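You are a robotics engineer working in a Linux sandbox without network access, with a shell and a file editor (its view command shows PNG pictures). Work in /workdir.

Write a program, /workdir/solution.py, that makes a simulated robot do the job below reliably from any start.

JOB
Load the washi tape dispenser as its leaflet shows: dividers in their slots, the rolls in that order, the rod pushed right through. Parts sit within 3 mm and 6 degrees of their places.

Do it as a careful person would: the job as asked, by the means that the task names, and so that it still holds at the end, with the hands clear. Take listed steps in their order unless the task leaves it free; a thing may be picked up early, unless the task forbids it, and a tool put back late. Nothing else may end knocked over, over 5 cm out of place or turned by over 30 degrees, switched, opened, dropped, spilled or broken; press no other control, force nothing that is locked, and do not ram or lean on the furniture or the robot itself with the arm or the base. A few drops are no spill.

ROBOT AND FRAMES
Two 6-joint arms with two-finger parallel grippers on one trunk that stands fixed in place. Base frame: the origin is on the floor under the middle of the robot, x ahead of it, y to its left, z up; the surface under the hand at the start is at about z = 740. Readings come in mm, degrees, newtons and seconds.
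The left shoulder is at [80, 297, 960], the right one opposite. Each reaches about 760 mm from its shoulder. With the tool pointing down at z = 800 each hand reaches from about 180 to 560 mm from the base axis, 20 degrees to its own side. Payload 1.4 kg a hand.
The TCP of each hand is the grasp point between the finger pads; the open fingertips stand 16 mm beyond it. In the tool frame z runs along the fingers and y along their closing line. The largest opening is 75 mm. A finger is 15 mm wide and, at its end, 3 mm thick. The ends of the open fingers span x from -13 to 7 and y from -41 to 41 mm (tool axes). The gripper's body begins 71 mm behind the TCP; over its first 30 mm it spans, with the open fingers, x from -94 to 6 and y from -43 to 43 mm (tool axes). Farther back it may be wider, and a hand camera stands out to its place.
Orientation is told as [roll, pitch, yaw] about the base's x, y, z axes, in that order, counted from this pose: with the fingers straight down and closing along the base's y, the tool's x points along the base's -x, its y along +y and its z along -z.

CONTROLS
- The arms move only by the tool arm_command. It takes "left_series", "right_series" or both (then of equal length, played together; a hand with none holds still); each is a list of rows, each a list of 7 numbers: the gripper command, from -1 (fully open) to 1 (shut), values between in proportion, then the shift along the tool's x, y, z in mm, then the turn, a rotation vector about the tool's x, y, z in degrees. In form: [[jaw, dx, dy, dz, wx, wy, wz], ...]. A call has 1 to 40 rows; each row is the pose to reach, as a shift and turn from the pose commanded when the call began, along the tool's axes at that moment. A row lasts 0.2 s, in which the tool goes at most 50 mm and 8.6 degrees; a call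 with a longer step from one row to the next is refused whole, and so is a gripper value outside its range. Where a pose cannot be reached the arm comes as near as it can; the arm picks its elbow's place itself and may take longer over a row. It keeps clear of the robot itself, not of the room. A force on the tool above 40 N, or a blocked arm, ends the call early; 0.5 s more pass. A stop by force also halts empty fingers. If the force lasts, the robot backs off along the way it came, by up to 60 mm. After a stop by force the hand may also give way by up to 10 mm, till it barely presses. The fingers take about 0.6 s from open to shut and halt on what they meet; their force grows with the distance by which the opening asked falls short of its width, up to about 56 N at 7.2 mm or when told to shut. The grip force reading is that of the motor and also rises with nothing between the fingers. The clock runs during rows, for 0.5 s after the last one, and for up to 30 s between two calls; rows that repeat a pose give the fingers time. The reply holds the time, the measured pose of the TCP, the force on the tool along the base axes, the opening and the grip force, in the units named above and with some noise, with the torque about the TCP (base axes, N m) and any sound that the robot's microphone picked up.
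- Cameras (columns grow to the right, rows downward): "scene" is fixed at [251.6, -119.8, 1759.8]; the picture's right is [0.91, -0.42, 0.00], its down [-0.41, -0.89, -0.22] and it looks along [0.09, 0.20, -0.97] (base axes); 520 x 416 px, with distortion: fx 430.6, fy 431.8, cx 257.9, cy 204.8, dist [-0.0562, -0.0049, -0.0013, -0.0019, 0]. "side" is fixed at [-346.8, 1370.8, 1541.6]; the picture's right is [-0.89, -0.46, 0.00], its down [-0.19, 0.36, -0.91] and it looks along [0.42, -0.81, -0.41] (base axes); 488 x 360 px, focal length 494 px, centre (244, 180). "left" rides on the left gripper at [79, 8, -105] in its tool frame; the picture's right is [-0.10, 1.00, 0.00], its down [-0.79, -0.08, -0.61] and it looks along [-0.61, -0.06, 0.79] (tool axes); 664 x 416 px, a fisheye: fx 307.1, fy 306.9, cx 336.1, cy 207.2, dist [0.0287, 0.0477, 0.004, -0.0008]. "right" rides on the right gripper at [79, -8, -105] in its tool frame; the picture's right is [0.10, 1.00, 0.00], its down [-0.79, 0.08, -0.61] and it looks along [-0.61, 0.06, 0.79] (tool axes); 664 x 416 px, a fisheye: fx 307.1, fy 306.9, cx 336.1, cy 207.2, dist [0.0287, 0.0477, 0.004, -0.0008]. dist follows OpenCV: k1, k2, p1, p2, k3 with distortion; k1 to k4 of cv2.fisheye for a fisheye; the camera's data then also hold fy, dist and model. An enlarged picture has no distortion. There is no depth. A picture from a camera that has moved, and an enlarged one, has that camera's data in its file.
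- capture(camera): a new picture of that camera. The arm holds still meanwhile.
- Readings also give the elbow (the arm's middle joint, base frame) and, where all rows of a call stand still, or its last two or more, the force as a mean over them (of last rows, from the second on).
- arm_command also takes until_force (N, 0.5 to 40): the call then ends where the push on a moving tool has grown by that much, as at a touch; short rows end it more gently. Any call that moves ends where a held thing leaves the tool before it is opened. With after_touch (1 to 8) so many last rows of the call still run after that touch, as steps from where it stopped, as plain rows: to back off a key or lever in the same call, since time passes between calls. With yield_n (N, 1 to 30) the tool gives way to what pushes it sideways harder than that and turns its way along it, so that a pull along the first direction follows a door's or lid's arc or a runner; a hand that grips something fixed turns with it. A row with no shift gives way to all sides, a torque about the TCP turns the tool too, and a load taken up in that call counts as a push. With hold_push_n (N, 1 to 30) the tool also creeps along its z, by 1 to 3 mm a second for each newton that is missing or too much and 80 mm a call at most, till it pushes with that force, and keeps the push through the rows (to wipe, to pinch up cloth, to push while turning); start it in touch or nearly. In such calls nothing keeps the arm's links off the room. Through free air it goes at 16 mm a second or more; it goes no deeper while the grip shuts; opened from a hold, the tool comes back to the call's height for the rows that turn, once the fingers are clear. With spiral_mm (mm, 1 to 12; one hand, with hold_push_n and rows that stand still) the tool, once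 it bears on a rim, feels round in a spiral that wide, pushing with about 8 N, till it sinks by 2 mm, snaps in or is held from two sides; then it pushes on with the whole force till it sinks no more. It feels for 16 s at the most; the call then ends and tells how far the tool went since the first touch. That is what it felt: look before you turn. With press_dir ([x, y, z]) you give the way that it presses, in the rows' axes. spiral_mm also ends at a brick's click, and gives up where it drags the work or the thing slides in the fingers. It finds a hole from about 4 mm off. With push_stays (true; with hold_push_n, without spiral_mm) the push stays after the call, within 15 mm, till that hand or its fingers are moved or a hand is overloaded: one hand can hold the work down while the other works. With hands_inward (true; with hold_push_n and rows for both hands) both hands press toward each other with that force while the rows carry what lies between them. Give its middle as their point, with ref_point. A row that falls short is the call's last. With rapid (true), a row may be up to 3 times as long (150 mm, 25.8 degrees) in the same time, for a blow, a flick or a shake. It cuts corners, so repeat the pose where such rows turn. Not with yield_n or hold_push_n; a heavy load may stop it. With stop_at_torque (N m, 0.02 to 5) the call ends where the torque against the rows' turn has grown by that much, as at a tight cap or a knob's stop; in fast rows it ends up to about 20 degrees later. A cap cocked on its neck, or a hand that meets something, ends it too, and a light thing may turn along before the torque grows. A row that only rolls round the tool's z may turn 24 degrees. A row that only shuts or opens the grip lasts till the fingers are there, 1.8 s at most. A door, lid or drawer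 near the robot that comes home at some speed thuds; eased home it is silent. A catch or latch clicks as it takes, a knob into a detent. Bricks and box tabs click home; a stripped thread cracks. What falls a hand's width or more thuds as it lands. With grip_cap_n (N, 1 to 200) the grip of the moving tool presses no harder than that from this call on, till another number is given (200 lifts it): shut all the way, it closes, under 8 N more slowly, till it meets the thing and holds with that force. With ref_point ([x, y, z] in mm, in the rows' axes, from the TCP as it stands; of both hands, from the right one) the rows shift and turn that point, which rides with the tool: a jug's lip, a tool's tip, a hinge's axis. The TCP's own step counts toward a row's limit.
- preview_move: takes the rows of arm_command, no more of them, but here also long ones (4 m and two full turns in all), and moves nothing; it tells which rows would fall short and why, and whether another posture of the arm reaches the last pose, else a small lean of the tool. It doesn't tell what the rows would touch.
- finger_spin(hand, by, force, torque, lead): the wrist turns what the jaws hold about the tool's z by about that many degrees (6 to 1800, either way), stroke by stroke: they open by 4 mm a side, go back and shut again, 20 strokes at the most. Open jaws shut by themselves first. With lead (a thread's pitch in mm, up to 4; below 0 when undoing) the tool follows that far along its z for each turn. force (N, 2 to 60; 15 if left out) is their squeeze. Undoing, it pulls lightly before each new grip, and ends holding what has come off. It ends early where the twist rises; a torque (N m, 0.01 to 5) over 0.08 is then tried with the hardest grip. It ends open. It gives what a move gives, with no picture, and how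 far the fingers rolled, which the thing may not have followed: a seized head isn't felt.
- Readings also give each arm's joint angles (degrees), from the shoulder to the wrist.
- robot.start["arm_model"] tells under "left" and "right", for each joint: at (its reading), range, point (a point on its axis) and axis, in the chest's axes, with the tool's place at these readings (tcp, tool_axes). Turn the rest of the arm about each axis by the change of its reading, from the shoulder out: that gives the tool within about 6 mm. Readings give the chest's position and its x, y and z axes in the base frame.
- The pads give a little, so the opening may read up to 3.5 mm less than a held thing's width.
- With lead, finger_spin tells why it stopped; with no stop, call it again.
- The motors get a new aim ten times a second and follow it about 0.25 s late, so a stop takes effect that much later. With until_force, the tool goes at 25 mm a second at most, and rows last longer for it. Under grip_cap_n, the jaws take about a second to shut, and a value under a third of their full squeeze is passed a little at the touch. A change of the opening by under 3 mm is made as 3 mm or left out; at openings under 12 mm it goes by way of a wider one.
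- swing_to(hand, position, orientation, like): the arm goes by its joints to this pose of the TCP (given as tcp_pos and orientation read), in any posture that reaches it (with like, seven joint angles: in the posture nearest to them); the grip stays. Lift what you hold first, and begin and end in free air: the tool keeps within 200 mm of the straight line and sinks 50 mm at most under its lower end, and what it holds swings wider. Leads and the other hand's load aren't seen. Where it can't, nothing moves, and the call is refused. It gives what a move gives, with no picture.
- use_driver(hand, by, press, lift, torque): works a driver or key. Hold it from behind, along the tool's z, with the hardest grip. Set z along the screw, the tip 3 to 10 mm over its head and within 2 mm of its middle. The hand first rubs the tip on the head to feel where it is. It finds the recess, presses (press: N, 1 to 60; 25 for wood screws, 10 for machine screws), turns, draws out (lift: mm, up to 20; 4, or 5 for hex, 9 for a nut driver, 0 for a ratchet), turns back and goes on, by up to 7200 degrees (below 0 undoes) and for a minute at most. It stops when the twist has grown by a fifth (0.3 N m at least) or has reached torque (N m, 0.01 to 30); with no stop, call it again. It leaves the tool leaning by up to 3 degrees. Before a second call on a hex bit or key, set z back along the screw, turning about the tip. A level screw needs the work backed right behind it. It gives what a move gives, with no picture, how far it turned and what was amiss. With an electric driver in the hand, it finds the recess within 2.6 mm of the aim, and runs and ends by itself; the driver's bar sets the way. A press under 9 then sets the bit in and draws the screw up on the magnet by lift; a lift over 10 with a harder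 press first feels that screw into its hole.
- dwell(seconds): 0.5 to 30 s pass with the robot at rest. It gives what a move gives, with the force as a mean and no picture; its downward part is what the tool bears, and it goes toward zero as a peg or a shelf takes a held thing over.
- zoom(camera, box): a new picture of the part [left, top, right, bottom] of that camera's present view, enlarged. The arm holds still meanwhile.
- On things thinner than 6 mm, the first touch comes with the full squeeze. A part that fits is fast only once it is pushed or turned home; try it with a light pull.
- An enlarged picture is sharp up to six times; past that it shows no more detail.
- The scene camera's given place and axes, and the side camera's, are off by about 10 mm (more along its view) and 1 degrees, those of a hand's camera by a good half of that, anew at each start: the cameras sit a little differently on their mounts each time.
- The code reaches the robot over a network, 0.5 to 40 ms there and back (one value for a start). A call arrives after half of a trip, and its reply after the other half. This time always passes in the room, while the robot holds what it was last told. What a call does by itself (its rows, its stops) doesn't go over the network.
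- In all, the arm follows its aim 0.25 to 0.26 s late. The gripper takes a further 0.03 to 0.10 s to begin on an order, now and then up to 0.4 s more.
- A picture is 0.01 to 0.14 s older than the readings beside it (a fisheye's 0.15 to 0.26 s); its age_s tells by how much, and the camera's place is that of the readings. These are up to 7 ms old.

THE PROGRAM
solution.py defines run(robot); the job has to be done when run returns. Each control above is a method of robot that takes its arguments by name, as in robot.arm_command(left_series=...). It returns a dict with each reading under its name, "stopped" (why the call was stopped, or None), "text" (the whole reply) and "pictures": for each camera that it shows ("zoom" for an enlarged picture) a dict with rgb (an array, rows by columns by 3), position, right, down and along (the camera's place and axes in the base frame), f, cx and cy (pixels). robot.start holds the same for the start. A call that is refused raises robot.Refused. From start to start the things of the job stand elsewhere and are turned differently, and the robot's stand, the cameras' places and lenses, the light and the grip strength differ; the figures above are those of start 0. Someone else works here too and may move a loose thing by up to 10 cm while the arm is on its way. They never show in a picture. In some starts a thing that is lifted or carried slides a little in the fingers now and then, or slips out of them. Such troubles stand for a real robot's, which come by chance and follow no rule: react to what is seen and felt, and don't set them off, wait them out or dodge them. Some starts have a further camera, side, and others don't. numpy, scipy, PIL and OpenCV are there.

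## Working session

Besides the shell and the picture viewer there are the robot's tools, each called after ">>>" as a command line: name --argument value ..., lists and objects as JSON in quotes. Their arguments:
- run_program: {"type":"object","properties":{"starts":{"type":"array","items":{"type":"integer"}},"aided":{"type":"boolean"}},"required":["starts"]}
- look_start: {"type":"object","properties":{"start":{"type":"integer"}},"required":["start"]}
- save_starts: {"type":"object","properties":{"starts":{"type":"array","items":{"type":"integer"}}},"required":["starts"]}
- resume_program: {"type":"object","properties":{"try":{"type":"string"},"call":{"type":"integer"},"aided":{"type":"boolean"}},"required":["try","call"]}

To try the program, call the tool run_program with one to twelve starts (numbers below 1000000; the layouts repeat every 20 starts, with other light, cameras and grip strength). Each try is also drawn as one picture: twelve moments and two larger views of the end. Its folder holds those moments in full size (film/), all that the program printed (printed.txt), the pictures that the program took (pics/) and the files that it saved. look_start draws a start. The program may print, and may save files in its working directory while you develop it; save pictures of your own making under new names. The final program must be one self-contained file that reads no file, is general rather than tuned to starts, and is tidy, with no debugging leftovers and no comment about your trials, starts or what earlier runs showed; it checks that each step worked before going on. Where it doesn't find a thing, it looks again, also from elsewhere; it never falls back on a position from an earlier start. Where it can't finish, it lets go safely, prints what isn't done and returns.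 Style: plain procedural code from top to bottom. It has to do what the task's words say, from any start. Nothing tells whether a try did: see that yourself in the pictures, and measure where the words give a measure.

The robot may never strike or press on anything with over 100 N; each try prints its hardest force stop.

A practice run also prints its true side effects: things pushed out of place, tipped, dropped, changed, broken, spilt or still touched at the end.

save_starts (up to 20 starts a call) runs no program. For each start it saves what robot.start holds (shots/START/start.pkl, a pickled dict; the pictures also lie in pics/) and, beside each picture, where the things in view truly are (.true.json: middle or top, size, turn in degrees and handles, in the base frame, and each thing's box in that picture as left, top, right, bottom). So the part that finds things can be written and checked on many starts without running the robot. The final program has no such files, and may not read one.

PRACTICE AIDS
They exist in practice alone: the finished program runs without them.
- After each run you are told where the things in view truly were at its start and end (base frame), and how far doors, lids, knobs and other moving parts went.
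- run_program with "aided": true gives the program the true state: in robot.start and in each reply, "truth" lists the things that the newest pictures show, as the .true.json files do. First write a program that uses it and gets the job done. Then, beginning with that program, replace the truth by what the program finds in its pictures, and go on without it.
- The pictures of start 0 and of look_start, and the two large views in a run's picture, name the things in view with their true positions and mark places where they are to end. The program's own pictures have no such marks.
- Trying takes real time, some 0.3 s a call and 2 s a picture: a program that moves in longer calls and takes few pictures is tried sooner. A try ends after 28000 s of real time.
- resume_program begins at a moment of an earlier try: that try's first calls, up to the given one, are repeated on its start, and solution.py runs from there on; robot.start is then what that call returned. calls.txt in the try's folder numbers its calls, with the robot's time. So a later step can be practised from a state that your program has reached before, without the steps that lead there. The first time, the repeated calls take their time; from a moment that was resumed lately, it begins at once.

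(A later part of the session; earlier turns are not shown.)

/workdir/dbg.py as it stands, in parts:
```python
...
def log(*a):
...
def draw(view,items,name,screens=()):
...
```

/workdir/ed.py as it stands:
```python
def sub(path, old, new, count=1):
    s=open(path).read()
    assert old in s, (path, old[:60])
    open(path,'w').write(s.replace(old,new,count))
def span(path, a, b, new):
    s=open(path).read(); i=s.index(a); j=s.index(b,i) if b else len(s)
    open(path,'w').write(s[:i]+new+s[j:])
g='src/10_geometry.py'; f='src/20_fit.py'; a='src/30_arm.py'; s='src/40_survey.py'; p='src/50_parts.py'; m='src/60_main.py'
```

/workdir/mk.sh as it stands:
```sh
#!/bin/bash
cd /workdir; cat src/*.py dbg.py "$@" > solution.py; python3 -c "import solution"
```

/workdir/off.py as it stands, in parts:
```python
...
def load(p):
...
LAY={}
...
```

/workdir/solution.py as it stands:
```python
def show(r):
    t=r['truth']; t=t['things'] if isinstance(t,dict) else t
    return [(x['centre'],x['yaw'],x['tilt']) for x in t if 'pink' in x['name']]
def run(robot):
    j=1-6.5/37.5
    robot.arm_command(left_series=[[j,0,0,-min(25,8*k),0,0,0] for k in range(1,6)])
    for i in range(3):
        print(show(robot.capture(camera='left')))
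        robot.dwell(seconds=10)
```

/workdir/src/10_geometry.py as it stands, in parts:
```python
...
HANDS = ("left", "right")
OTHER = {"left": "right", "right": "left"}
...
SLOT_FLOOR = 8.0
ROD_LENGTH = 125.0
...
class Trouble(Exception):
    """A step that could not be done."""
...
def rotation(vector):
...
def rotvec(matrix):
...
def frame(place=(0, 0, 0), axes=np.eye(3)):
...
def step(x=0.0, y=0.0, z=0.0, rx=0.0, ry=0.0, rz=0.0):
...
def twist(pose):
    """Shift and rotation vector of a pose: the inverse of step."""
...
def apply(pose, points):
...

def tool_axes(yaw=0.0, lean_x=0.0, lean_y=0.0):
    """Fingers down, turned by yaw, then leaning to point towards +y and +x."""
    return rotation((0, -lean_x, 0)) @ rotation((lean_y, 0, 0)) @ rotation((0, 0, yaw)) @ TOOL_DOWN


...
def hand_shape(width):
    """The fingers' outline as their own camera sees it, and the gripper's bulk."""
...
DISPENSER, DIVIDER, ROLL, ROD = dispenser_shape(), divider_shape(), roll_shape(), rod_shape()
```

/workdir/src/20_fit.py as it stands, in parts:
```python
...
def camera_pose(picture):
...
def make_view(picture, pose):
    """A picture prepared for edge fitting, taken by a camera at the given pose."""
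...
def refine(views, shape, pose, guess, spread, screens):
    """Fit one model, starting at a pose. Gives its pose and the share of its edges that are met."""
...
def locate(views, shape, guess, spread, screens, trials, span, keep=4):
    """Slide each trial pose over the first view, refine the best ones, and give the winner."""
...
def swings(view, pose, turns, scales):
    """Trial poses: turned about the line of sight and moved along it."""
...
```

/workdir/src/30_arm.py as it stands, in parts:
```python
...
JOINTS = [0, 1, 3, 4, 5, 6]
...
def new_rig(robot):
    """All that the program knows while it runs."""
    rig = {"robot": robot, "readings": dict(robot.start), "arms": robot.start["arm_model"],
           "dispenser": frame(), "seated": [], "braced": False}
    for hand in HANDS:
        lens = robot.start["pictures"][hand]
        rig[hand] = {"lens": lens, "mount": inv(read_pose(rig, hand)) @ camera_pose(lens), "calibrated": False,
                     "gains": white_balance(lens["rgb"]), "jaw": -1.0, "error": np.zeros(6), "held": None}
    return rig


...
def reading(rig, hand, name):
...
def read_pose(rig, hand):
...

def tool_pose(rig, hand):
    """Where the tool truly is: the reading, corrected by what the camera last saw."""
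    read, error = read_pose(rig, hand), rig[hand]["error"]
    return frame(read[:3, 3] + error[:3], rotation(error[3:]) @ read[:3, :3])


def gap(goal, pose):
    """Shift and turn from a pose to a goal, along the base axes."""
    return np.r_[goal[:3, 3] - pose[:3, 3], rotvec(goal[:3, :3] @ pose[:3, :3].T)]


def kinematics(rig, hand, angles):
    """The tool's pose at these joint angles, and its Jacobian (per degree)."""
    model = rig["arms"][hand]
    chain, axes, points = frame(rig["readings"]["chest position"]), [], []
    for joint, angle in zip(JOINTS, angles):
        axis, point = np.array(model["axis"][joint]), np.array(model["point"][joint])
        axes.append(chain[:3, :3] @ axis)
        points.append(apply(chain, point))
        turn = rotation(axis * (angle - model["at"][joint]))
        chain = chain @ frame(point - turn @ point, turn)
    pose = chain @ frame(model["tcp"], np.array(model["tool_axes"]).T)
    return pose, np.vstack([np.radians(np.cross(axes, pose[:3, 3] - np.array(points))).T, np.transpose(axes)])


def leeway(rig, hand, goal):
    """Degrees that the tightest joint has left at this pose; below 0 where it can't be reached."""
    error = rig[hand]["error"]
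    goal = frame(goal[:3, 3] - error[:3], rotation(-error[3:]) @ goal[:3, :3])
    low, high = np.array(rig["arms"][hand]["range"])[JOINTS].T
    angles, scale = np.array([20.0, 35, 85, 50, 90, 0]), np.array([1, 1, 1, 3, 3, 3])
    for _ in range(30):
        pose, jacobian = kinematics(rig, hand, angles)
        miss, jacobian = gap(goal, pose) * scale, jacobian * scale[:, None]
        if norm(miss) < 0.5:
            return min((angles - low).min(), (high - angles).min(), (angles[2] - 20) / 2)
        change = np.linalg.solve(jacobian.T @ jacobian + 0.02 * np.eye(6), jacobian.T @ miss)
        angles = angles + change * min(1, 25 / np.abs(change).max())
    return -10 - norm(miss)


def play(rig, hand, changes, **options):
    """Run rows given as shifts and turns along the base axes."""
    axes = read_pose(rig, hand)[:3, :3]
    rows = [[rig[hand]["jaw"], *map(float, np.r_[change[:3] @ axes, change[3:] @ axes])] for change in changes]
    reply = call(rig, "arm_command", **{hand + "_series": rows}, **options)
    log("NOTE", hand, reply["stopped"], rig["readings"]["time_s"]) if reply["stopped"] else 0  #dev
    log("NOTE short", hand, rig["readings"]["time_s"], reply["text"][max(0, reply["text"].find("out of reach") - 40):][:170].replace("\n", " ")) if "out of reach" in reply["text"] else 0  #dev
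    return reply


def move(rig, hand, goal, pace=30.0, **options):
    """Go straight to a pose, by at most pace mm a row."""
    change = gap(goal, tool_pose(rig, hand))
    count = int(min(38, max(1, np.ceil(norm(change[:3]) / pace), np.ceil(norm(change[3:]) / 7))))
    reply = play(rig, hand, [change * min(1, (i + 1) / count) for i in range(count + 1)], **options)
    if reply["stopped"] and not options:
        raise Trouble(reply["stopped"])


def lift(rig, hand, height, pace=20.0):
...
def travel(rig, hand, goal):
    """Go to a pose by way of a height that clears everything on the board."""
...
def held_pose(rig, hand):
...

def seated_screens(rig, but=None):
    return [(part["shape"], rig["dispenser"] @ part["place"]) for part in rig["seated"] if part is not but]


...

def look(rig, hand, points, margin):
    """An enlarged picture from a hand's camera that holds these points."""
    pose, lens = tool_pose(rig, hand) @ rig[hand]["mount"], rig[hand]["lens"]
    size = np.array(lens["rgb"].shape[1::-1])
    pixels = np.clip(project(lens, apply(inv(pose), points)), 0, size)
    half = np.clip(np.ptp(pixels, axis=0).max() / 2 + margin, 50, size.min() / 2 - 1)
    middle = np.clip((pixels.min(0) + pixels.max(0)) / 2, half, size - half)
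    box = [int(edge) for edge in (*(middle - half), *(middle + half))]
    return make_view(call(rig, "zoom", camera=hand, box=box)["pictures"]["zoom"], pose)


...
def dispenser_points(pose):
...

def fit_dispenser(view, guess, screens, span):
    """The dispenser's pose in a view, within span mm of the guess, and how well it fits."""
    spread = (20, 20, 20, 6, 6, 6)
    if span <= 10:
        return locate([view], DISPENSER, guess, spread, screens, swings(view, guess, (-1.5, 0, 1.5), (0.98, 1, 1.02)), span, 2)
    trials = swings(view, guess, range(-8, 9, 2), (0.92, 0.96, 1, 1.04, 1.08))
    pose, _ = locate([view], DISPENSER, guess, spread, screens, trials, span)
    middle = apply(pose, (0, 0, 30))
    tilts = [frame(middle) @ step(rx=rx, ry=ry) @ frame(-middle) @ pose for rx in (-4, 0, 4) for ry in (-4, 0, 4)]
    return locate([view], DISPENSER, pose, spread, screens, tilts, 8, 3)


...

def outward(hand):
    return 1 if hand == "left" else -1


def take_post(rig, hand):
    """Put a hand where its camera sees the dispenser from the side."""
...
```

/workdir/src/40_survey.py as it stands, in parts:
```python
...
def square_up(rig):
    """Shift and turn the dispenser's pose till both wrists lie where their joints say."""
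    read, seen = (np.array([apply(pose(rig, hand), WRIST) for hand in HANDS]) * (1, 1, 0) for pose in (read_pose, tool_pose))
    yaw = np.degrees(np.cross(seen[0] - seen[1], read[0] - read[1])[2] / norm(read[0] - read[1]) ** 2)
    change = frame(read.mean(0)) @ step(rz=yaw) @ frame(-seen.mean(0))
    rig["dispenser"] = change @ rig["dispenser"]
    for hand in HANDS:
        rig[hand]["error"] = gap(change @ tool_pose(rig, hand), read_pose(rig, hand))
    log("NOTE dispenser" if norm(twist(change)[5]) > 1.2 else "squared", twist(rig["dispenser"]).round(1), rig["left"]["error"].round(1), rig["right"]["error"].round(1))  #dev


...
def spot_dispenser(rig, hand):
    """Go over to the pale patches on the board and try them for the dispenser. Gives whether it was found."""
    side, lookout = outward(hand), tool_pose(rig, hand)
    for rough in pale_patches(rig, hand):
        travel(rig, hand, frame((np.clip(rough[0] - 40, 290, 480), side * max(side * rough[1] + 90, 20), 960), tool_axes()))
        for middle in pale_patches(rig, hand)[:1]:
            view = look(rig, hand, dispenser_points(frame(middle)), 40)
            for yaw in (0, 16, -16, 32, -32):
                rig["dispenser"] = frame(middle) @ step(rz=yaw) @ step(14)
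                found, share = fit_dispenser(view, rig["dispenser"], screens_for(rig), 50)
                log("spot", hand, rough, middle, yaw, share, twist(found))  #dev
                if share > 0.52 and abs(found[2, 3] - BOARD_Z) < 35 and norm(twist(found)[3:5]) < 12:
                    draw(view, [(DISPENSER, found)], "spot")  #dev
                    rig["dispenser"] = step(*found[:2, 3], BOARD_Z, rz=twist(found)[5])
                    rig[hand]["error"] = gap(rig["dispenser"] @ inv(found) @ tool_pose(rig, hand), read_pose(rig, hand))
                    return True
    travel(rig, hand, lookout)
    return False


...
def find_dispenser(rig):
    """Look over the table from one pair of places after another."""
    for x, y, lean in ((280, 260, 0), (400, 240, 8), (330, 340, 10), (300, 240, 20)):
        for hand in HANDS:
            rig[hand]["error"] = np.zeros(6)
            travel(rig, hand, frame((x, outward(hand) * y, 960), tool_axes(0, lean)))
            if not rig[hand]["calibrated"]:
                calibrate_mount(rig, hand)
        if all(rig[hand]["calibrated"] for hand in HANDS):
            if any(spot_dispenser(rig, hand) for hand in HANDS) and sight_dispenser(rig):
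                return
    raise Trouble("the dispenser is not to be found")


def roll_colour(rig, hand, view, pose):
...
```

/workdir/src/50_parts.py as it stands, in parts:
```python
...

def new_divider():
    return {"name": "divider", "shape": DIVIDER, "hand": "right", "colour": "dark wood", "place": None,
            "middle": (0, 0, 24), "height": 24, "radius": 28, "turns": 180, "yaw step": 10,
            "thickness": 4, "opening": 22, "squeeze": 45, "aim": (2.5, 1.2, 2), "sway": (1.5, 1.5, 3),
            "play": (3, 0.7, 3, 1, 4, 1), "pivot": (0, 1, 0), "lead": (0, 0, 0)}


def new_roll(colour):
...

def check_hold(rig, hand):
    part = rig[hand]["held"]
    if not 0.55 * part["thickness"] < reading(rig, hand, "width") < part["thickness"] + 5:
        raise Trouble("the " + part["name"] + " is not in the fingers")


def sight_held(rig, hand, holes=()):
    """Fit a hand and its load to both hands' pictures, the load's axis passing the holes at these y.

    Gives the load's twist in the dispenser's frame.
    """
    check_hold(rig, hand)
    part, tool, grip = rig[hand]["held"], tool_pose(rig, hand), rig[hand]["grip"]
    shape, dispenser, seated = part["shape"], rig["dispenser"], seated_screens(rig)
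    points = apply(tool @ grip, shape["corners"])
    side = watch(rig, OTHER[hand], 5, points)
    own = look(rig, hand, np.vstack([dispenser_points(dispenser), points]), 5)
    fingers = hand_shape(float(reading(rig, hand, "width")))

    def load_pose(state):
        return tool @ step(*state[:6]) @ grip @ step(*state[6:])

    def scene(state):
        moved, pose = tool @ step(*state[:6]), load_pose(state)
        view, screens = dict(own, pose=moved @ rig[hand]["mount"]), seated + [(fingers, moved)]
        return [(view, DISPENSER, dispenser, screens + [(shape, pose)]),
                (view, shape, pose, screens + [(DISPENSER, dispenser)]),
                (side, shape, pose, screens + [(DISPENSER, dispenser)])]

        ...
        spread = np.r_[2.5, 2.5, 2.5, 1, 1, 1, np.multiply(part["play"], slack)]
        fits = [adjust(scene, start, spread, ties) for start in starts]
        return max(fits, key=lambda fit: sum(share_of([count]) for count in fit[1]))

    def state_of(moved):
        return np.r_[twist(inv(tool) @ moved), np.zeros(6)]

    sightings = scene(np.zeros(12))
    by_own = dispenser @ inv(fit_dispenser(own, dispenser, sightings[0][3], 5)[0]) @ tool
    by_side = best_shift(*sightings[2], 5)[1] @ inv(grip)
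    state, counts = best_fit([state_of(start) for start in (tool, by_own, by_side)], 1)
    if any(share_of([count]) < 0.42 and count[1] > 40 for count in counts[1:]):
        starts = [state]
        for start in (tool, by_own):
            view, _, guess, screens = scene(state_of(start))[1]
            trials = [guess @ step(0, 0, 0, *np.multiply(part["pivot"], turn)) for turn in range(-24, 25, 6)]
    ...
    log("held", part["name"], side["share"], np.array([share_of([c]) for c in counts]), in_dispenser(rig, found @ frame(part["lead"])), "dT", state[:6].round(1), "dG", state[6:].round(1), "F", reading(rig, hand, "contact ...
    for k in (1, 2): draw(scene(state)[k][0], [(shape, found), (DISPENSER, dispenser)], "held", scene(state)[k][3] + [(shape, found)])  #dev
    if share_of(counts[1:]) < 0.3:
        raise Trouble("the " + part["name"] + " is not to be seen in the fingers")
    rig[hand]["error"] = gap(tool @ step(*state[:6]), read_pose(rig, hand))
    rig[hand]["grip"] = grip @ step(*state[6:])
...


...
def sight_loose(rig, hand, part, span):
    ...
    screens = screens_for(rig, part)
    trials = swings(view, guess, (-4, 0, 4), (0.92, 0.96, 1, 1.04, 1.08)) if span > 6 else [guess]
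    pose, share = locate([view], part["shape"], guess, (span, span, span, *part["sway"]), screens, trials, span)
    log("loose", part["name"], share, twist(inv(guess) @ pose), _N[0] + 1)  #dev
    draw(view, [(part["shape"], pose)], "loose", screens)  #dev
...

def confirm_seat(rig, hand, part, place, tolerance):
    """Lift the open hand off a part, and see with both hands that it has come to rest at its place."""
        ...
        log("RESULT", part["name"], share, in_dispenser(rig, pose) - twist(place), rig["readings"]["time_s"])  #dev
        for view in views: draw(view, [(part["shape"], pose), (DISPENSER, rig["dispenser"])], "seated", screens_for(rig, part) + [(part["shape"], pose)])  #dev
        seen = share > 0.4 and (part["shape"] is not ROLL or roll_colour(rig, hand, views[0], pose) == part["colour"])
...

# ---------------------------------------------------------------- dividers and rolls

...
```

```bash
cd /workdir; ./lg 44 | grep -v -E "^ ?(held|  feel| feel)" | sed -n '/checkpoint div/,$p' | cut -c1-170 | head -70; cd runs/019_start44; ls o*nodisp*
```

```text
checkpoint div 185
 watch right 0.68 [-18.5 -15.4 -14.7 -2.6 2.1 0.7] err [1.9 1.7 0.1 0.4 -1.9 4.8]
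 watch left 0.70 [0.4 -10.9 -6.8 -1.2 -0.8 0.2] err [-10.1 10.2 0.6 2.1 5.7 -0.9]
squared [351. -34. 748. 0. 0. 2.] [-16.4 8.7 0.6 2.1 5.7 -0.7] [-3.2 0.3 0.1 0.4 -1.9 4.9]
spot pink roll left 26.28 0.74 [-9.91 175.52 24. 0.08 -0. -0.13]
rooms [39. 34. 30. 26. 22. 36. 31.]
 watch right 0.75 [1.4 -1. 0. -0.1 -0.2 -0.3] err [-3.1 0.9 -0. 0.5 -1.8 5.2]
loose pink roll 0.67 [0.64 -8.77 12.63 -2.43 -0. 0.36] 83
loose pink roll 0.79 [0.16 0.78 0.02 0.56 -0. 0.49] 84
loose pink roll 0.82 [0.01 -0.14 -0.35 0.08 -0. -0.01] 85
closed 19.8 16.8 178.50
 watch left 0.61 [-9.5 -20. 18.3 -3.5 1.1 0.6] err [-9. 22.5 -14. 5.7 4.7 -1.1]
RESULT pink roll 0.85 [-0.35 0.49 0.02 -0.01 0. -0.16] 196.70
 watch right 0.75 [-0.1 0. 0.4 -0. -0.1 -0.] err [-2.6 0.5 0.2 0.4 -1.6 5.2]
 watch left 0.67 [11.4 23.6 -20.6 2.9 -1.1 -0.4] err [-17. 8.8 -2.1 2.9 5.6 -0.9]
squared [351. -33.2 748. 0. 0. 1.8] [-16.4 9.9 -2.1 2.9 5.6 -1.1] [-3.4 1.4 0.2 0.4 -1.6 5.]
spot yellow roll left 17.00 0.79 [-10.09 280.34 24.1 0.34 -0.01 0.08]
rooms [27. 22. 17. 12. 7. 32. 27.]
 watch right 0.74 [0.2 -0.8 -0.2 -0.1 0.1 -0.] err [-3.8 1.9 0.1 0.4 -1.7 5.]
loose yellow roll 0.72 [6.35 4.69 9.6 1.35 0. 0.71] 102
loose yellow roll 0.75 [1.1 0.66 -0.28 0. -0. 0.04] 103
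loose yellow roll 0.79 [0.27 -1. -1.01 -0.11 0. -0.03] 104
loose yellow roll 0.77 [-0.02 -0.33 0.37 0.03 0. -0.06] 105
closed 19.8 16.1 213.10
 watch left 0.59 [-11.3 -20. 13.4 -3.3 1.3 0.2] err [-8. 23.7 -13.5 6.3 4.4 -1.1]
RESULT yellow roll 0.88 [0.58 -0.79 0.06 0.65 0. -0.42] 232.60
 watch right 0.75 [-0.2 0.2 0.4 0. -0.1 0.] err [-3.3 1.1 0.6 0.4 -1.7 4.9]
 watch left 0.66 [15.9 27.2 -23.5 3.5 -1.7 -0.4] err [-16.2 10.3 0.2 2.8 5.8 -0.9]
squared [350.4 -33.4 748. 0. 0. 1.9] [-17. 10.1 0.2 2.8 5.8 -0.8] [-3.5 0.9 0.6 0.4 -1.7 5.]
spot green roll left 27.41 0.79 [-10.46 124.32 24.65 0.3 -0. -0.05]
rooms [33. 36. 38. 35. 32. 28. 22.]
 watch right 0.75 [-0.6 0.5 0.4 0. 0.1 0.1] err [-3.6 0.5 0.1 0.4 -1.8 4.9]
loose green roll 0.49 [-3.83 -13.74 12.15 -4.51 -0. -1.63] 122
TROUBLE the green roll is not where it was 241.90 281
 watch left 0.69 [-1.7 15.9 -0.1 2.3 1. -0.3] err [-19.4 1.2 -9.1 0.5 4.7 -0.6]
 watch right 0.76 [1.5 -1.6 -0.8 -0.1 -0.1 -0.3] err [-3.9 1.6 0.6 0.4 -1.7 5.1]
squared [354.3 -33.5 748. 0. 0. 1.2] [-12.9 1.7 -9.1 0.6 4.7 -1.3] [-2.7 1.9 0.6 0.4 -1.7 4.5]
 watch right 0.77 [0. -0.1 0.2 0. 0.1 -0.] err [-2.7 2.1 0.5 0.4 -1.8 4.5]
 watch left 0.68 [1.9 -13.8 -2.7 -1.7 -0.9 0.3] err [-10.2 9.7 0.9 2.2 5.7 -1.6]
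squared [350.7 -34. 748. 0. 0. 1.9] [-16.3 8.4 0.9 2.2 5.7 -0.9] [-3.6 1.2 0.5 0.4 -1.8 5.2]
spot green roll left 27.95 0.82 [-9.64 123.45 23.25 0.11 -0. -0.16]
rooms [33. 36. 38. 36. 32. 28. 22.]
 watch right 0.74 [-0.1 -0.1 0.1 -0. -0. 0.] err [-3.6 1.2 0.3 0.4 -1.7 5.2]
loose green roll 0.53 [-3.28 -13.35 14.04 -4.79 -0. -1.29] 125
loose green roll 0.69 [-0.3 0.71 0.04 1.56 0. 1.58] 126
loose green roll 0.78 [-0.7 -0.23 -0.94 0.14 -0. 0.23] 127
closed 19.8 16.9 269.50
 watch left 0.53 [-14.2 -23.8 15.8 -4.1 1.7 0.2] err [-5.8 24.7 -14.4 6.4 4.2 -0.9]
RESULT green roll 0.79 [0.63 0.54 0.39 -0.18 -0. -0.18] 290.30
 watch right 0.75 [-0.8 0.3 0.4 -0.1 -0. 0.1] err [-3.2 -0.2 0.4 0.4 -1.7 5.]
 watch left 0.54 [23.4 23.4 -32.3 2.6 -4.9 -0.7] err [-10.3 10.4 14.9 3.7 8.7 -0.7]
NOTE dispenser [341.1 -30.6 748. 0. 0. 3.6] [-25.2 11.5 14.9 3.6 8.8 1.] [-5.9 2.4 0.4 0.5 -1.7 6.6]
spot blue roll left 26.84 0.37 [-7.19 235.14 23.82 -0.01 0. -1.]
rooms [25. 20. 16. 11. 8. 27. 20.]
 watch right 0.73 [-0.3 -0.1 0.2 -0. -0. 0.1] err [-5.9 2.5 0.2 0.5 -1.7 6.6]
loose blue roll 0.45 [2.66 -10.41 26.06 -2.09 0. -2.81] 148
TROUBLE the blue roll is not where it was 299.90 345
 watch right 0.75 [-0.3 0.4 -0.1 0.1 -0. 0.1] err [-5.9 2.4 0.7 0.4 -1.7 6.5]
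 watch left 0.60 [-2.5 21.6 5.6 5.2 4.2 -0.1] err [-35.4 4.9 -13.8 -1.4 4.3 0.9]
NOTE dispenser [354.9 -36.6 748. 0. 0. 1.1] [-12.1 1.4 -13.8 -1.3 4.3 -1.6] [-2.1 -2.3 0.7 0.4 -1.7 4.]
 watch right 0.76 [1.6 -1.6 0.2 -0. 0. -0.4] err [-2.3 -1.1 0.3 0.4 -1.7 4.4]
 watch left 0.67 [1.8 -18. -1.8 -3.4 -1.3 0.2] err [-8.7 6.8 2.1 2.1 5.7 -1.6]
squared [350.2 -34.2 748. 0. 0. 2.] [-16.3 8.3 2.1 2. 5.7 -0.8] [-3.8 0.8 0.3 0.4 -1.7 5.2]
spot blue roll left 24.14 0.70 [-9.57 227.49 23.68 0.15 -0. -0.12]
rooms [29. 26. 22. 17. 13. 23. 15.]
 watch right 0.72 [-0.1 -0.1 0.2 -0. 0. 0.] err [-3.8 0.9 0. 0.4 -1.7 5.2]
loose blue roll 0.73 [4.8 -3.73 13.91 -1.55 0. 0.4] 151
loose blue roll 0.85 [0.66 1.31 0.02 0.59 0. 0.49] 152
loose blue roll 0.86 [-0.11 0.22 -0.2 0.04 -0. 0.02] 153
closed 19.8 16.4 327.60
o154_nodisp.jpg
o155_nodisp.jpg
o156_nodisp.jpg
o157_nodisp.jpg
o158_nodisp.jpg
o159_nodisp.jpg
o160_nodisp.jpg
o161_nodisp.jpg
```

```bash
cd /workdir/runs/019_start44; python3 /workdir/mont.py /tmp/m.png 4 400 o154_nodisp.jpg o155_nodisp.jpg o156_nodisp.jpg o158_nodisp.jpg; for s in 42 44 45 46 47 48; do echo "start $s"; grep -A1 -E "^   watch left" ../019_start$s/log.txt | grep -E "^held .* roll" | awk -F'[][]' '{print $4}' | awk '{printf "(%d %d %d) ", $1,$2,$3} END {print ""}'; done; cat /workdir/t10.py | head -40; cat pics/$(ls pics | grep zoom.json | sed -n 150p); nproc
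```

```text
start 42
(-2 47 91) (-1 18 93) (0 -9 91) (-1 -37 90) 
start 44
(8 58 82) (10 28 84) (12 2 83) 
start 45
(3 50 89) (5 22 88) (3 -7 89) (6 -31 88) 
start 46
(6 53 85) (11 26 90) (8 4 93) (14 -29 89) 
start 47
(-4 38 97) (-7 7 99) (-7 -19 101) (-7 -50 101) 
start 48
(4 50 91) (6 20 89) (8 -5 91) (10 -33 90) 
import solution as S, numpy as np, cv2
R='runs/017_start33/pics/'
rgb=cv2.imread(R+'021_right.png')[:,:,::-1]; g0=S.white_balance(cv2.imread(R+f'000_right.png')[:,:,::-1])
m=S.colour_masks(rgb,g0)
for k in ('printed blue','green','yellow','pink'): print(k,[(len(p),*p.mean(0).round().astype(int).tolist()) for p in S.blobs(m[k],3,2)])
{"position": [225.6, 81.7, 885.6], "right": [0.062, 0.9961, -0.0625], "down": [0.3656, 0.0356, 0.9301], "along": [0.9287, -0.0805, -0.362], "f": 1374.8, "cx": 357.4, "cy": 736.3, "age_s": 0.212}2
```

View /tmp/m.png

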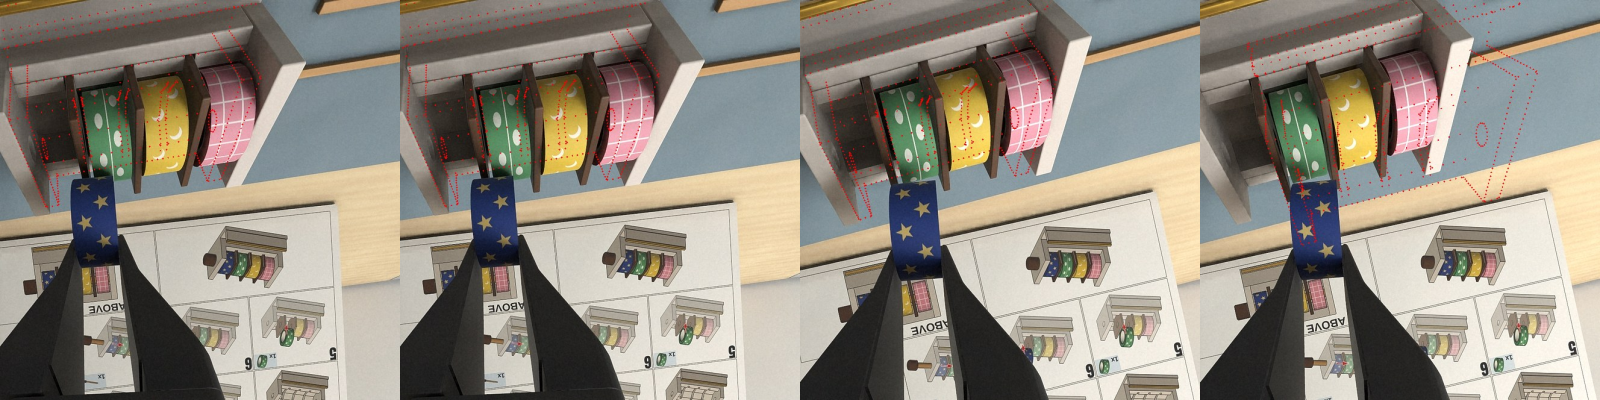

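```bash
cd /workdir; cp -r src src_v4; cat > e1.py <<'E'
from ed import *
sub(a,'"jaw": -1.0, "error": np.zeros(6), "held": None}','"jaw": -1.0, "offsets": np.zeros(6), "held": None}')
span(a,'def tool_pose(rig, hand):','def kinematics','''def joint_angles(rig, hand):
    return reading(rig, hand, "joint angles")[JOINTS]


''')
span(a,'def leeway(rig, hand, goal):','def play(','''def arm_error(rig, hand, angles):
    """The shift and turn from the tool's reading to its true pose at these joint angles."""
    return kinematics(rig, hand, angles)[1] @ rig[hand]["offsets"]


def tool_pose(rig, hand):
    """Where the tool truly is: the reading, corrected by what the camera last saw."""
    return displaced(read_pose(rig, hand), arm_error(rig, hand, joint_angles(rig, hand)))


def correct(rig, hand, pose):
    """Take the tool to be at this pose, and put the reading's error down to offsets in the joints."""
    jacobian = kinematics(rig, hand, joint_angles(rig, hand))[1]
    rig[hand]["offsets"] = np.linalg.solve(jacobian, gap(pose, read_pose(rig, hand)))


def posture(rig, hand, goal):
    """The joint angles that bring the tool nearest to a pose, and by how much they miss it."""
    angles, scale = joint_angles(rig, hand), np.array([1, 1, 1, 3, 3, 3])
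    bias = gap(read_pose(rig, hand), kinematics(rig, hand, angles)[0])
    for _ in range(30):
        pose, jacobian = kinematics(rig, hand, angles)
        miss = gap(goal, displaced(pose, bias + jacobian @ rig[hand]["offsets"])) * scale
        if norm(miss) < 0.5:
            break
        jacobian = jacobian * scale[:, None]
        change = np.linalg.solve(jacobian.T @ jacobian + 0.02 * np.eye(6), jacobian.T @ miss)
        angles = angles + change * min(1, 25 / np.abs(change).max())
    return angles, norm(miss)


def leeway(rig, hand, goal):
    """Degrees that the tightest joint has left at this pose; below 0 where it can't be reached."""
    angles, miss = posture(rig, hand, goal)
    low, high = np.array(rig["arms"][hand]["range"])[JOINTS].T
    return min((angles - low).min(), (high - angles).min(), (angles[2] - 20) / 2) if miss < 0.5 else -10 - miss


''')
sub(a,'''    change = gap(goal, tool_pose(rig, hand))
    count''','''    change = gap(displaced(goal, -arm_error(rig, hand, posture(rig, hand, goal)[0])), read_pose(rig, hand))
    count''')
sub(g,'''def tool_axes(yaw''','''def gap(goal, pose):
    """Shift and turn from a pose to a goal, along the base axes."""
    return np.r_[goal[:3, 3] - pose[:3, 3], rotvec(goal[:3, :3] @ pose[:3, :3].T)]


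def displaced(pose, change):
    """The pose after a shift and turn along the base axes: the inverse of gap."""
    return frame(pose[:3, 3] + change[:3], rotation(change[3:]) @ pose[:3, :3])


def tool_axes(yaw''')
span(a,'def seated_screens','def look(','''def loaded(rig, but=None):
    """The dispenser's shape, with its seated parts hiding what lies behind them."""
    parts = [part for part in rig["seated"] if part is not but]
    solids = [planes @ inv(part["place"]) for part in parts for planes in part["shape"]["solids"]]
    return dict(DISPENSER, solids=DISPENSER["solids"] + solids)


def screens_for(rig, part=None):
    """All known things that may hide a part, or else the dispenser."""
    screens = [(hand_shape(float(reading(rig, hand, "width"))), tool_pose(rig, hand)) for hand in HANDS]
    screens += [(rig[hand]["held"]["shape"], held_pose(rig, hand)) for hand in HANDS if rig[hand]["held"]]
    return screens + ([(loaded(rig, part), rig["dispenser"])] if part else [])


''')
span(a,'def fit_dispenser','def outward','''def fit_dispenser(view, shape, guess, screens, span):
    """The dispenser's pose in a view, within span mm of the guess, and how well it fits."""
    spread = (20, 20, 20, 6, 6, 6)
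    if span <= 10:
        return locate([view], shape, guess, spread, screens, swings(view, guess, (-1.5, 0, 1.5), (0.98, 1, 1.02)), span, 2)
    trials = swings(view, guess, range(-8, 9, 2), np.arange(0.8, 1.21, 0.04))
    pose, share = locate([view], shape, guess, spread, screens, trials, span)
    for _ in range(4):
        middle, before = apply(pose, (0, 0, 30)), share
        tilts = [frame(middle) @ step(rx=rx, ry=ry) @ frame(-middle) @ pose for rx in (-4, 0, 4) for ry in (-4, 0, 4)]
        trials = [trial for tilt in tilts for trial in swings(view, tilt, [0], (0.97, 1, 1.03))]
        pose, share = locate([view], shape, pose, spread, screens, trials, 8)
        if share < before + 0.02:
            break
    return pose, share


def watch(rig, hand, span, points=np.zeros((0, 3))):
    """A view of the dispenser and of these points, with the hand's pose and the view's corrected by it."""
    known = rig["dispenser"]
    for span in (span, 40):
        view = look(rig, hand, np.vstack([dispenser_points(known), points]), 25 if span > 10 else 5)
        found, share = fit_dispenser(view, loaded(rig), known, screens_for(rig), span)
        view["share"] = share  #dev
        view["pose"] = known @ inv(found) @ view["pose"]
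        tool = view["pose"] @ inv(rig[hand]["mount"])
        error = gap(tool, read_pose(rig, hand))
        log("   watch", hand, share, gap(tool, tool_pose(rig, hand)).round(1), "err", error.round(1), "q", joint_angles(rig, hand).round()) if share < 0.5 or span > 10 or norm(found[:3, 3] - known[:3, 3]) > 3 else 0  #dev
        if share > 0.42 and norm(error[:3]) < 45 and norm(error[3:]) < 20:
            correct(rig, hand, tool)
            return view
        draw(view, [(loaded(rig), known)], "nodisp")  #dev
    raise Trouble("the dispenser is not where it was")


''')
sub(s,'''        rig[hand]["error"] = gap(change @ tool_pose(rig, hand), read_pose(rig, hand))''','''        correct(rig, hand, change @ tool_pose(rig, hand))''')
sub(s,'rig["left"]["error"].round(1), rig["right"]["error"].round(1))','rig["left"]["offsets"].round(1), rig["right"]["offsets"].round(1))')
sub(s,'fit_dispenser(view, rig["dispenser"], screens_for(rig), 50)','fit_dispenser(view, loaded(rig), rig["dispenser"], screens_for(rig), 50)')
sub(s,'''rig[hand]["error"] = gap(rig["dispenser"] @ inv(found) @ tool_pose(rig, hand), read_pose(rig, hand))''','''correct(rig, hand, rig["dispenser"] @ inv(found) @ tool_pose(rig, hand))''')
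sub(s,'rig[hand]["error"] = np.zeros(6)','rig[hand]["offsets"] = np.zeros(6)')
sub(p,'shape, dispenser, seated = part["shape"], rig["dispenser"], seated_screens(rig)','shape, dispenser, body = part["shape"], rig["dispenser"], loaded(rig)')
sub(p,'''        view, screens = dict(own, pose=moved @ rig[hand]["mount"]), seated + [(fingers, moved)]
        return [(view, DISPENSER, dispenser, screens + [(shape, pose)]),
                (view, shape, pose, screens + [(DISPENSER, dispenser)]),
                (side, shape, pose, screens + [(DISPENSER, dispenser)])]''','''        view = dict(own, pose=moved @ rig[hand]["mount"])
        return [(view, body, dispenser, [(fingers, moved), (shape, pose)]),
                (view, shape, pose, [(fingers, moved), (body, dispenser)]),
                (side, shape, pose, [(fingers, moved), (body, dispenser)])]''')
sub(p,'fit_dispenser(own, dispenser, sightings[0][3], 5)','fit_dispenser(own, body, dispenser, sightings[0][3], 5)')
sub(p,'rig[hand]["error"] = gap(tool @ step(*state[:6]), read_pose(rig, hand))','correct(rig, hand, tool @ step(*state[:6]))')
sub(p,'[(shape, found), (DISPENSER, dispenser)], "held"','[(shape, found), (body, dispenser)], "held"')
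sub(p,'[(part["shape"], pose), (DISPENSER, rig["dispenser"])], "seated", screens_for(rig, part) + [(part["shape"], pose)])','[(part["shape"], pose)], "seated", screens_for(rig, part))')
E
python3 e1.py; grep -n '"error"' src/*.py; ./mk.sh; cat off.py | head -50; ls shots | head -30 | tr '\n' ' '
```

```text
import json,glob,pickle,time
from solution import *
from PIL import Image
def load(p):
    j=json.load(open(p[:-4]+'.json')); j['rgb']=np.array(Image.open(p).convert('RGB')); return j
LAY={}
for ss,D in (((0,5,11,15),(350,66)),((1,6,17),(400,16)),((2,9,14,18),(450,66)),((3,),(350,-84)),((4,7,10),(350,-34)),((8,),(400,-84)),((12,19),(450,-34)),((13,),(500,16)),((16,),(350,116))):
    for s in ss: LAY[s]=frame((D[0]+14,D[1],748))
0 1 10 11 12 13 14 15 16 17 18 19 2 3 4 5 6 7 8 9 
```

```bash
cd /workdir; cat > t11.py <<'E'
from off import *
import solution as S, sys
R='runs/019_start44/'
rig=pickle.load(open(R+'cp_div.pkl','rb'))
# find the source picture of an overlay
def source(o):
    im=cv2.imread(R+o)[:,:,::-1].astype(float); best=None
    for p in glob.glob(R+'pics/*zoom.png'):
        q=cv2.imread(p)[:,:,::-1]
        if q.shape==im.shape:
            d=np.abs(q[::8,::8]-im[::8,::8]).mean()
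            if best is None or d<best[0]: best=(d,p)
    return best[1]
print(source('o154_nodisp.jpg'),source('o158_nodisp.jpg'),source('o147_spot.jpg'),source('o122_loose.jpg'))
E
python3 t11.py; ls runs/019_start44/pics | grep png | awk -F_ '$1>385 && $1<402' | tr '\n' ' '
```

```text
runs/019_start44/pics/408_zoom.png runs/019_start44/pics/428_zoom.png runs/019_start44/pics/375_zoom.png runs/019_start44/pics/312_zoom.png
387_zoom.png 389_zoom.png 391_zoom.png 392_left.png 393_zoom.png 395_zoom.png 399_zoom.png 401_zoom.png 
```

```bash
cd /workdir; cat > t11.py <<'E'
from off import *
import solution as S, sys
R='runs/019_start44/'
rig=pickle.load(open(R+'cp_div.pkl','rb'))
for c,b in zip(('pink','yellow','green'),(1.5,.5,-.5)):
    r=new_roll(c); r['place']=step(0,b*PITCH,37.2); rig['seated'].append(r)
body=loaded(rig); D=rig['dispenser']; rng=np.random.default_rng(0)
cases=[('408','left',(-6,25,-14,6.4,4.2,-1),True),('428','left',(-6,25,-14,6.4,4.2,-1),True),('373','left',(-16,9,0,2.8,5.8,-1),False),('385','left',(-12,1.5,-10,0,4.5,-1),False),('387','right',(-3,1,0,.4,-1.7,5),False)]
for n,hand,err,held in cases:
    if not glob.glob(R+f'pics/{n}_zoom.png'): print('no',n); continue
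    pic=load(R+f'pics/{n}_zoom.png'); mount0=inv(read_pose(rig,hand))
    nominal=inv(S.frame(*[None]*0)) 
    lens=rig[hand]['lens']; st=pickle.load(open('shots/4/start.pkl','rb'))
    cam=camera_pose(pic); tool=displaced(cam@inv(rig[hand]['mount']),np.array(err,float))
    def setup(tool):
        v=dict(view,pose=tool@rig[hand]['mount']); sc=[(hand_shape(20 if held else 75),tool)]+([(ROLL,tool@step(3,0,28))] if held else [])
        return v,sc
    view=make_view(pic,cam)
    v,sc=setup(tool); t=time.time(); ref,share=fit_dispenser(v,body,D,sc,40); tool=D@inv(ref)@tool
    print(n,round(share,2),twist(inv(D)@ref).round(1),round(time.time()-t,1),'s')
    res=[]
    for k in range(12):
        e=rng.normal(size=6)*(13,13,13,3,3,3); t2=displaced(tool,e); v,sc=setup(t2)
        f,sh=fit_dispenser(v,body,D,sc,30); m=gap(D@inv(f)@t2,tool)
        res.append(f'{sh:.2f}/{norm(m[:3]):.0f}' + ('' if norm(m[:3])<3 else str(e.round())))
    print('  ',*res)
E
python3 t11.py
```

```text
408 0.66 [-8.  -0.6  4.7  0.2 -0.4  0.2] 0.8 s
   0.66/0 0.66/0 0.24/58[-30.  -3. -16.  -2.  -2.  -1.] 0.66/0 0.66/0 0.66/0 0.66/0 0.66/0 0.66/0 0.66/0 0.66/0 0.66/0
428 0.67 [-7.3 -0.7  1.2 -0.1 -0.3  0.2] 0.8 s
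   0.67/0 0.30/61[ 1. 26.  2. -2. -1. -3.] 0.68/0 0.67/0 0.67/0 0.33/74[ -2. -14.  11.  -4.  -2.   2.] 0.32/18[-29.   5.  -8.   0.  -0.   1.] 0.67/0 0.67/0 0.67/0 0.67/0 0.35/71[-31.  16.   4.   1.   1.   1.]
373 0.73 [-4.   1.2  4.3  0.3  0.2  0.4] 0.8 s
   0.73/0 0.73/0 0.73/0 0.73/0 0.73/1 0.73/0 0.73/0 0.73/0 0.73/0 0.73/0 0.73/0 0.42/104[  2.  30. -10.   2.  -1.   2.]
385 0.75 [-16.3  -8.8 -11.    0.4   6.3  -5.8] 1.0 s
   0.75/0 0.75/0 0.75/0 0.75/0 0.75/0 0.75/0 0.75/0 0.75/0 0.75/0 0.29/21[ 36.  14. -10.  -4.  -3.  -0.] 0.75/0 0.75/0
387 0.7 [49.5  9.4 20.3 -0.1 -6.2  6. ] 1.4 s
   0.65/2 0.70/0 0.30/82[ 16.   8.   7. -11.   1.  -0.] 0.70/0 0.63/2 0.70/0 0.63/3 0.70/0 0.34/87[  4. -14.  15.  -5.  -3.   1.] 0.70/0 0.64/2 0.70/0
```

```bash
cd /workdir; cat > t12.py <<'E'
from off import *
class R: pass
seen=set()
for s in range(20):
    key=tuple(LAY[s][:2,3])
    if key in seen: continue
    seen.add(key)
    r=R(); r.start=pickle.load(open(f'shots/{s}/start.pkl','rb')); rig=new_rig(r)
    print(key,[[round(leeway(rig,'left',LAY[s]@frame((-13,64.5,55),tool_axes(0,lx,ly))@step(z=-16-b))) for lx in (10,20,30,40)] for ly,b in ((-28,0),(-28,45))])
# clearance of the inner finger from the roll, when seated on the wall
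ang=np.linspace(0,np.pi,181); ys=np.linspace(35,55.1,41)
roll=np.array([(23*np.cos(a),y,37.2+23*np.sin(a)) for a in ang for y in ys]+[(r*np.cos(a),55.1,37.2+r*np.sin(a)) for a in ang for r in np.linspace(16,23,15)])
from scipy.spatial import cKDTree
T=cKDTree(roll)
for w,lx,ly,x0 in ((7.4,10,-25,0),(7.4,20,-25,0),(5.9,20,-28,-13),(5.9,30,-28,-13),(5.9,10,-28,-13),(5.9,20,-28,-8),(5.9,20,-28,-16),(4.9,20,-28,-13),(4.9,20,-28,-10),(7.4,20,-25,-16)):
    A=tool_axes(0,lx,ly); 
    def finger(side):
        P=[]
        for z in np.linspace(16,-11,28):
            th=2.8+(16-z)*4.65/27.4; back=-8.3-(16-z)*55/66
            P+=[(x,side*(w/2+y),z-16) for x in np.linspace(back,6,25) for y in (0,th)]
        return np.array(P)@A.T+(x0,0,0)
    i,o=finger(-1),finger(1)
    dz=55.75-i[:,2].min(); i=i+(0,0,dz); o=o+(0,0,dz)
    low=o[o[:,2]<55.75]; dy=64.8-low[:,1].min(); i=i+(0,dy,0)
    print(w,lx,ly,x0,'clear',T.query(i)[0].min().round(1),'foot',i[i[:,2].argmin()].round(1),'hook depth',(55.75-o[:,2].min()).round(1),'hook x',low[low[:,1].argmin(),0].round(1),'mid',(dy).round(1),dz.round(1))
E
python3 t12.py
```

```text
(np.float64(364.0), np.float64(66.0)) [[49, 39, 29, 20], [50, 38, 27, 16]]
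(np.float64(414.0), np.float64(16.0)) [[45, 50, 44, 35], [45, 51, 40, 29]]
(np.float64(464.0), np.float64(66.0)) [[39, 45, 51, 43], [39, 46, 50, 38]]
(np.float64(364.0), np.float64(-84.0)) [[45, 50, 47, 39], [46, 51, 42, 33]]
(np.float64(364.0), np.float64(-34.0)) [[49, 48, 39, 31], [49, 45, 35, 26]]
(np.float64(414.0), np.float64(-84.0)) [[39, 44, 49, 49], [40, 46, 51, 42]]
(np.float64(464.0), np.float64(-34.0)) [[35, 41, 47, 51], [36, 43, 49, 45]]
(np.float64(514.0), np.float64(16.0)) [[28, 36, 42, 48], [29, 38, 45, 51]]
(np.float64(364.0), np.float64(116.0)) [[48, 37, 27, 17], [50, 38, 26, 15]]
7.4 10 -25 0 clear 0.5 foot [-6.2 58.1 55.8] hook depth 4.2 hook x 8.4 mid 61.4 55.3
7.4 20 -25 0 clear 0.5 foot [-6.2 58.1 55.8] hook depth 4.1 hook x 2.7 mid 61.4 56.3
5.9 20 -28 -13 clear 3.1 foot [-19.1  59.6  55.8] hook depth 3.8 hook x -11.4 mid 62.2 56.5
5.9 30 -28 -13 clear 4.3 foot [-18.9  59.6  55.8] hook depth 3.5 hook x -13.4 mid 62.2 57.6
5.9 10 -28 -13 clear 2.0 foot [-19.1  59.6  55.8] hook depth 4.0 hook x -4.6 mid 62.2 55.4
5.9 20 -28 -8 clear 2.1 foot [-14.1  59.6  55.8] hook depth 3.8 hook x -6.4 mid 62.2 56.5
5.9 20 -28 -16 clear 3.9 foot [-22.1  59.6  55.8] hook depth 3.8 hook x -14.4 mid 62.2 56.5
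4.9 20 -28 -13 clear 3.7 foot [-19.   60.5  55.8] hook depth 3.4 hook x -12.6 mid 62.6 56.7
4.9 20 -28 -10 clear 3.2 foot [-16.   60.5  55.8] hook depth 3.4 hook x -9.6 mid 62.6 56.7
7.4 20 -25 -16 clear 3.2 foot [-22.2  58.1  55.8] hook depth 4.1 hook x -13.3 mid 61.4 56.3
```

```bash
cd /workdir; cat > e2.py <<'E'
from ed import *
sub(a,'''    for span in (span, 40):
        view = look''','''    for span in (span, 45):
        view = look''')
sub(a,'if share > 0.42 and norm(error[:3]) < 45','if share > 0.47 and norm(error[:3]) < 50')
sub(p,'''    trials = swings(view, guess, (-4, 0, 4), (0.92, 0.96, 1, 1.04, 1.08)) if span > 6 else [guess]
    pose, share = locate([view], part["shape"], guess, (span, span, span, *part["sway"]), screens, trials, span)
''','''    trials = swings(view, guess, (-4, 0, 4), np.arange(0.88, 1.13, 0.04)) if span > 6 else [guess]
    sway = np.multiply(part["sway"], 2 if span > 6 else 1)
    pose, share = locate([view], part["shape"], guess, (span, span, span, *sway), screens, trials, span)
''')
span(p,'def new_divider','def check_hold','''def new_divider(y):
    return {"name": "divider", "shape": DIVIDER, "hand": "right", "colour": "dark wood", "place": None,
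            "seat": step(0, y, SLOT_FLOOR), "tolerance": (2.5, 2.5, 2, 5, 5, 5),
            "middle": (0, 0, 24), "height": 24, "radius": 28, "turns": 180, "yaw step": 10,
            "thickness": 4, "opening": 22, "squeeze": 45, "aim": (2.5, 1.2, 2), "sway": (1.5, 1.5, 3),
            "play": (3, 0.7, 3, 1, 4, 1), "pivot": (0, 1, 0), "lead": (0, 0, 0)}


def new_roll(colour, y):
    return {"name": colour + " roll", "shape": ROLL, "hand": "left", "colour": colour, "place": None,
            "seat": step(0, y, 37), "tolerance": (3, 3.5, 3, 6, 90, 6),
            "middle": (0, 0, 0), "height": 23, "radius": 25, "turns": 180, "yaw step": 10,
            "thickness": 20, "opening": 38, "squeeze": 20, "aim": (2.5, 2, 1.3), "sway": (1.5, 0.01, 3),
            "play": (3, 1, 3, 1.5, 0.01, 1.5), "pivot": (0, 0, 0), "lead": (0, 0, 0)}


def new_rod():
    return {"name": "rod", "shape": ROD, "hand": "right", "colour": "wood", "place": None, "depth": None,
            "middle": (0, 52.5, 0), "height": 18, "radius": 72, "turns": 360, "yaw step": 4,
            "thickness": 24, "opening": 36, "squeeze": 45, "aim": (1.5, 2, 1.5), "sway": (1.5, 0.01, 3),
            "play": (1, 3, 3, 4, 0.01, 2), "pivot": (1, 0, 0), "lead": (0, ROD_LENGTH, 0)}


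''')
span(p,'def confirm_seat','# ---------------------------------------------------------------- dividers and rolls','''def rests(rig, hand, views, part):
    """Whether a part rests at its seat, by one view from this hand above it and one from the side."""
    seat, screens = rig["dispenser"] @ part["seat"], screens_for(rig, part)
    fits = [refine(views, part["shape"], seat @ step(0, y, z), seat, (2, 2, 6, *part["sway"]), screens)
            for y in (0, -1.5, 1.5) for z in (0, 4, 9, 16)]
    pose, share = max(fits, key=lambda fit: fit[1])
    log("RESULT", part["name"], share, twist(inv(seat) @ pose), rig["readings"]["time_s"])  #dev
    for view in views: draw(view, [(part["shape"], pose)], "seated", screens)  #dev
    seen = share > 0.4 and (part["shape"] is not ROLL or roll_colour(rig, hand, views[0], pose) == part["colour"])
    part["place"] = inv(rig["dispenser"]) @ pose if seen else None
    return seen and (np.abs(twist(inv(seat) @ pose)) < part["tolerance"]).all()


def confirm_seat(rig, hand, part):
    """Lift the open hand off a part, and see that it has come to rest at its seat."""
    for rise in (45, 25):
        lift(rig, hand, rise, 10)
        points = apply(rig["dispenser"] @ part["seat"], part["shape"]["corners"])
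        if rests(rig, hand, [watch(rig, eye, 6, points) for eye in (hand, OTHER[hand])], part):
            return rig["seated"].append(part)
    raise Trouble("the " + part["name"] + " does not sit at its place")


def strays(rig):
    """Look the dispenser over. Gives the seated parts that are no longer at their seats, and strikes them off."""
    take_post(rig, "right")
    rig["left"]["jaw"] = -1.0
    travel(rig, "left", rig["dispenser"] @ frame((10, 0, 135), tool_axes(0, 10)))
    views = [watch(rig, hand, 30) for hand in HANDS]
    rig["seated"] = [dict(part, place=part["seat"]) if part["place"] is None else part for part in rig["seated"]]
    lost = [part for part in rig["seated"] if not rests(rig, "left", views, part)]
    return lost


''')
E
echo
```

```text
(no output)
```

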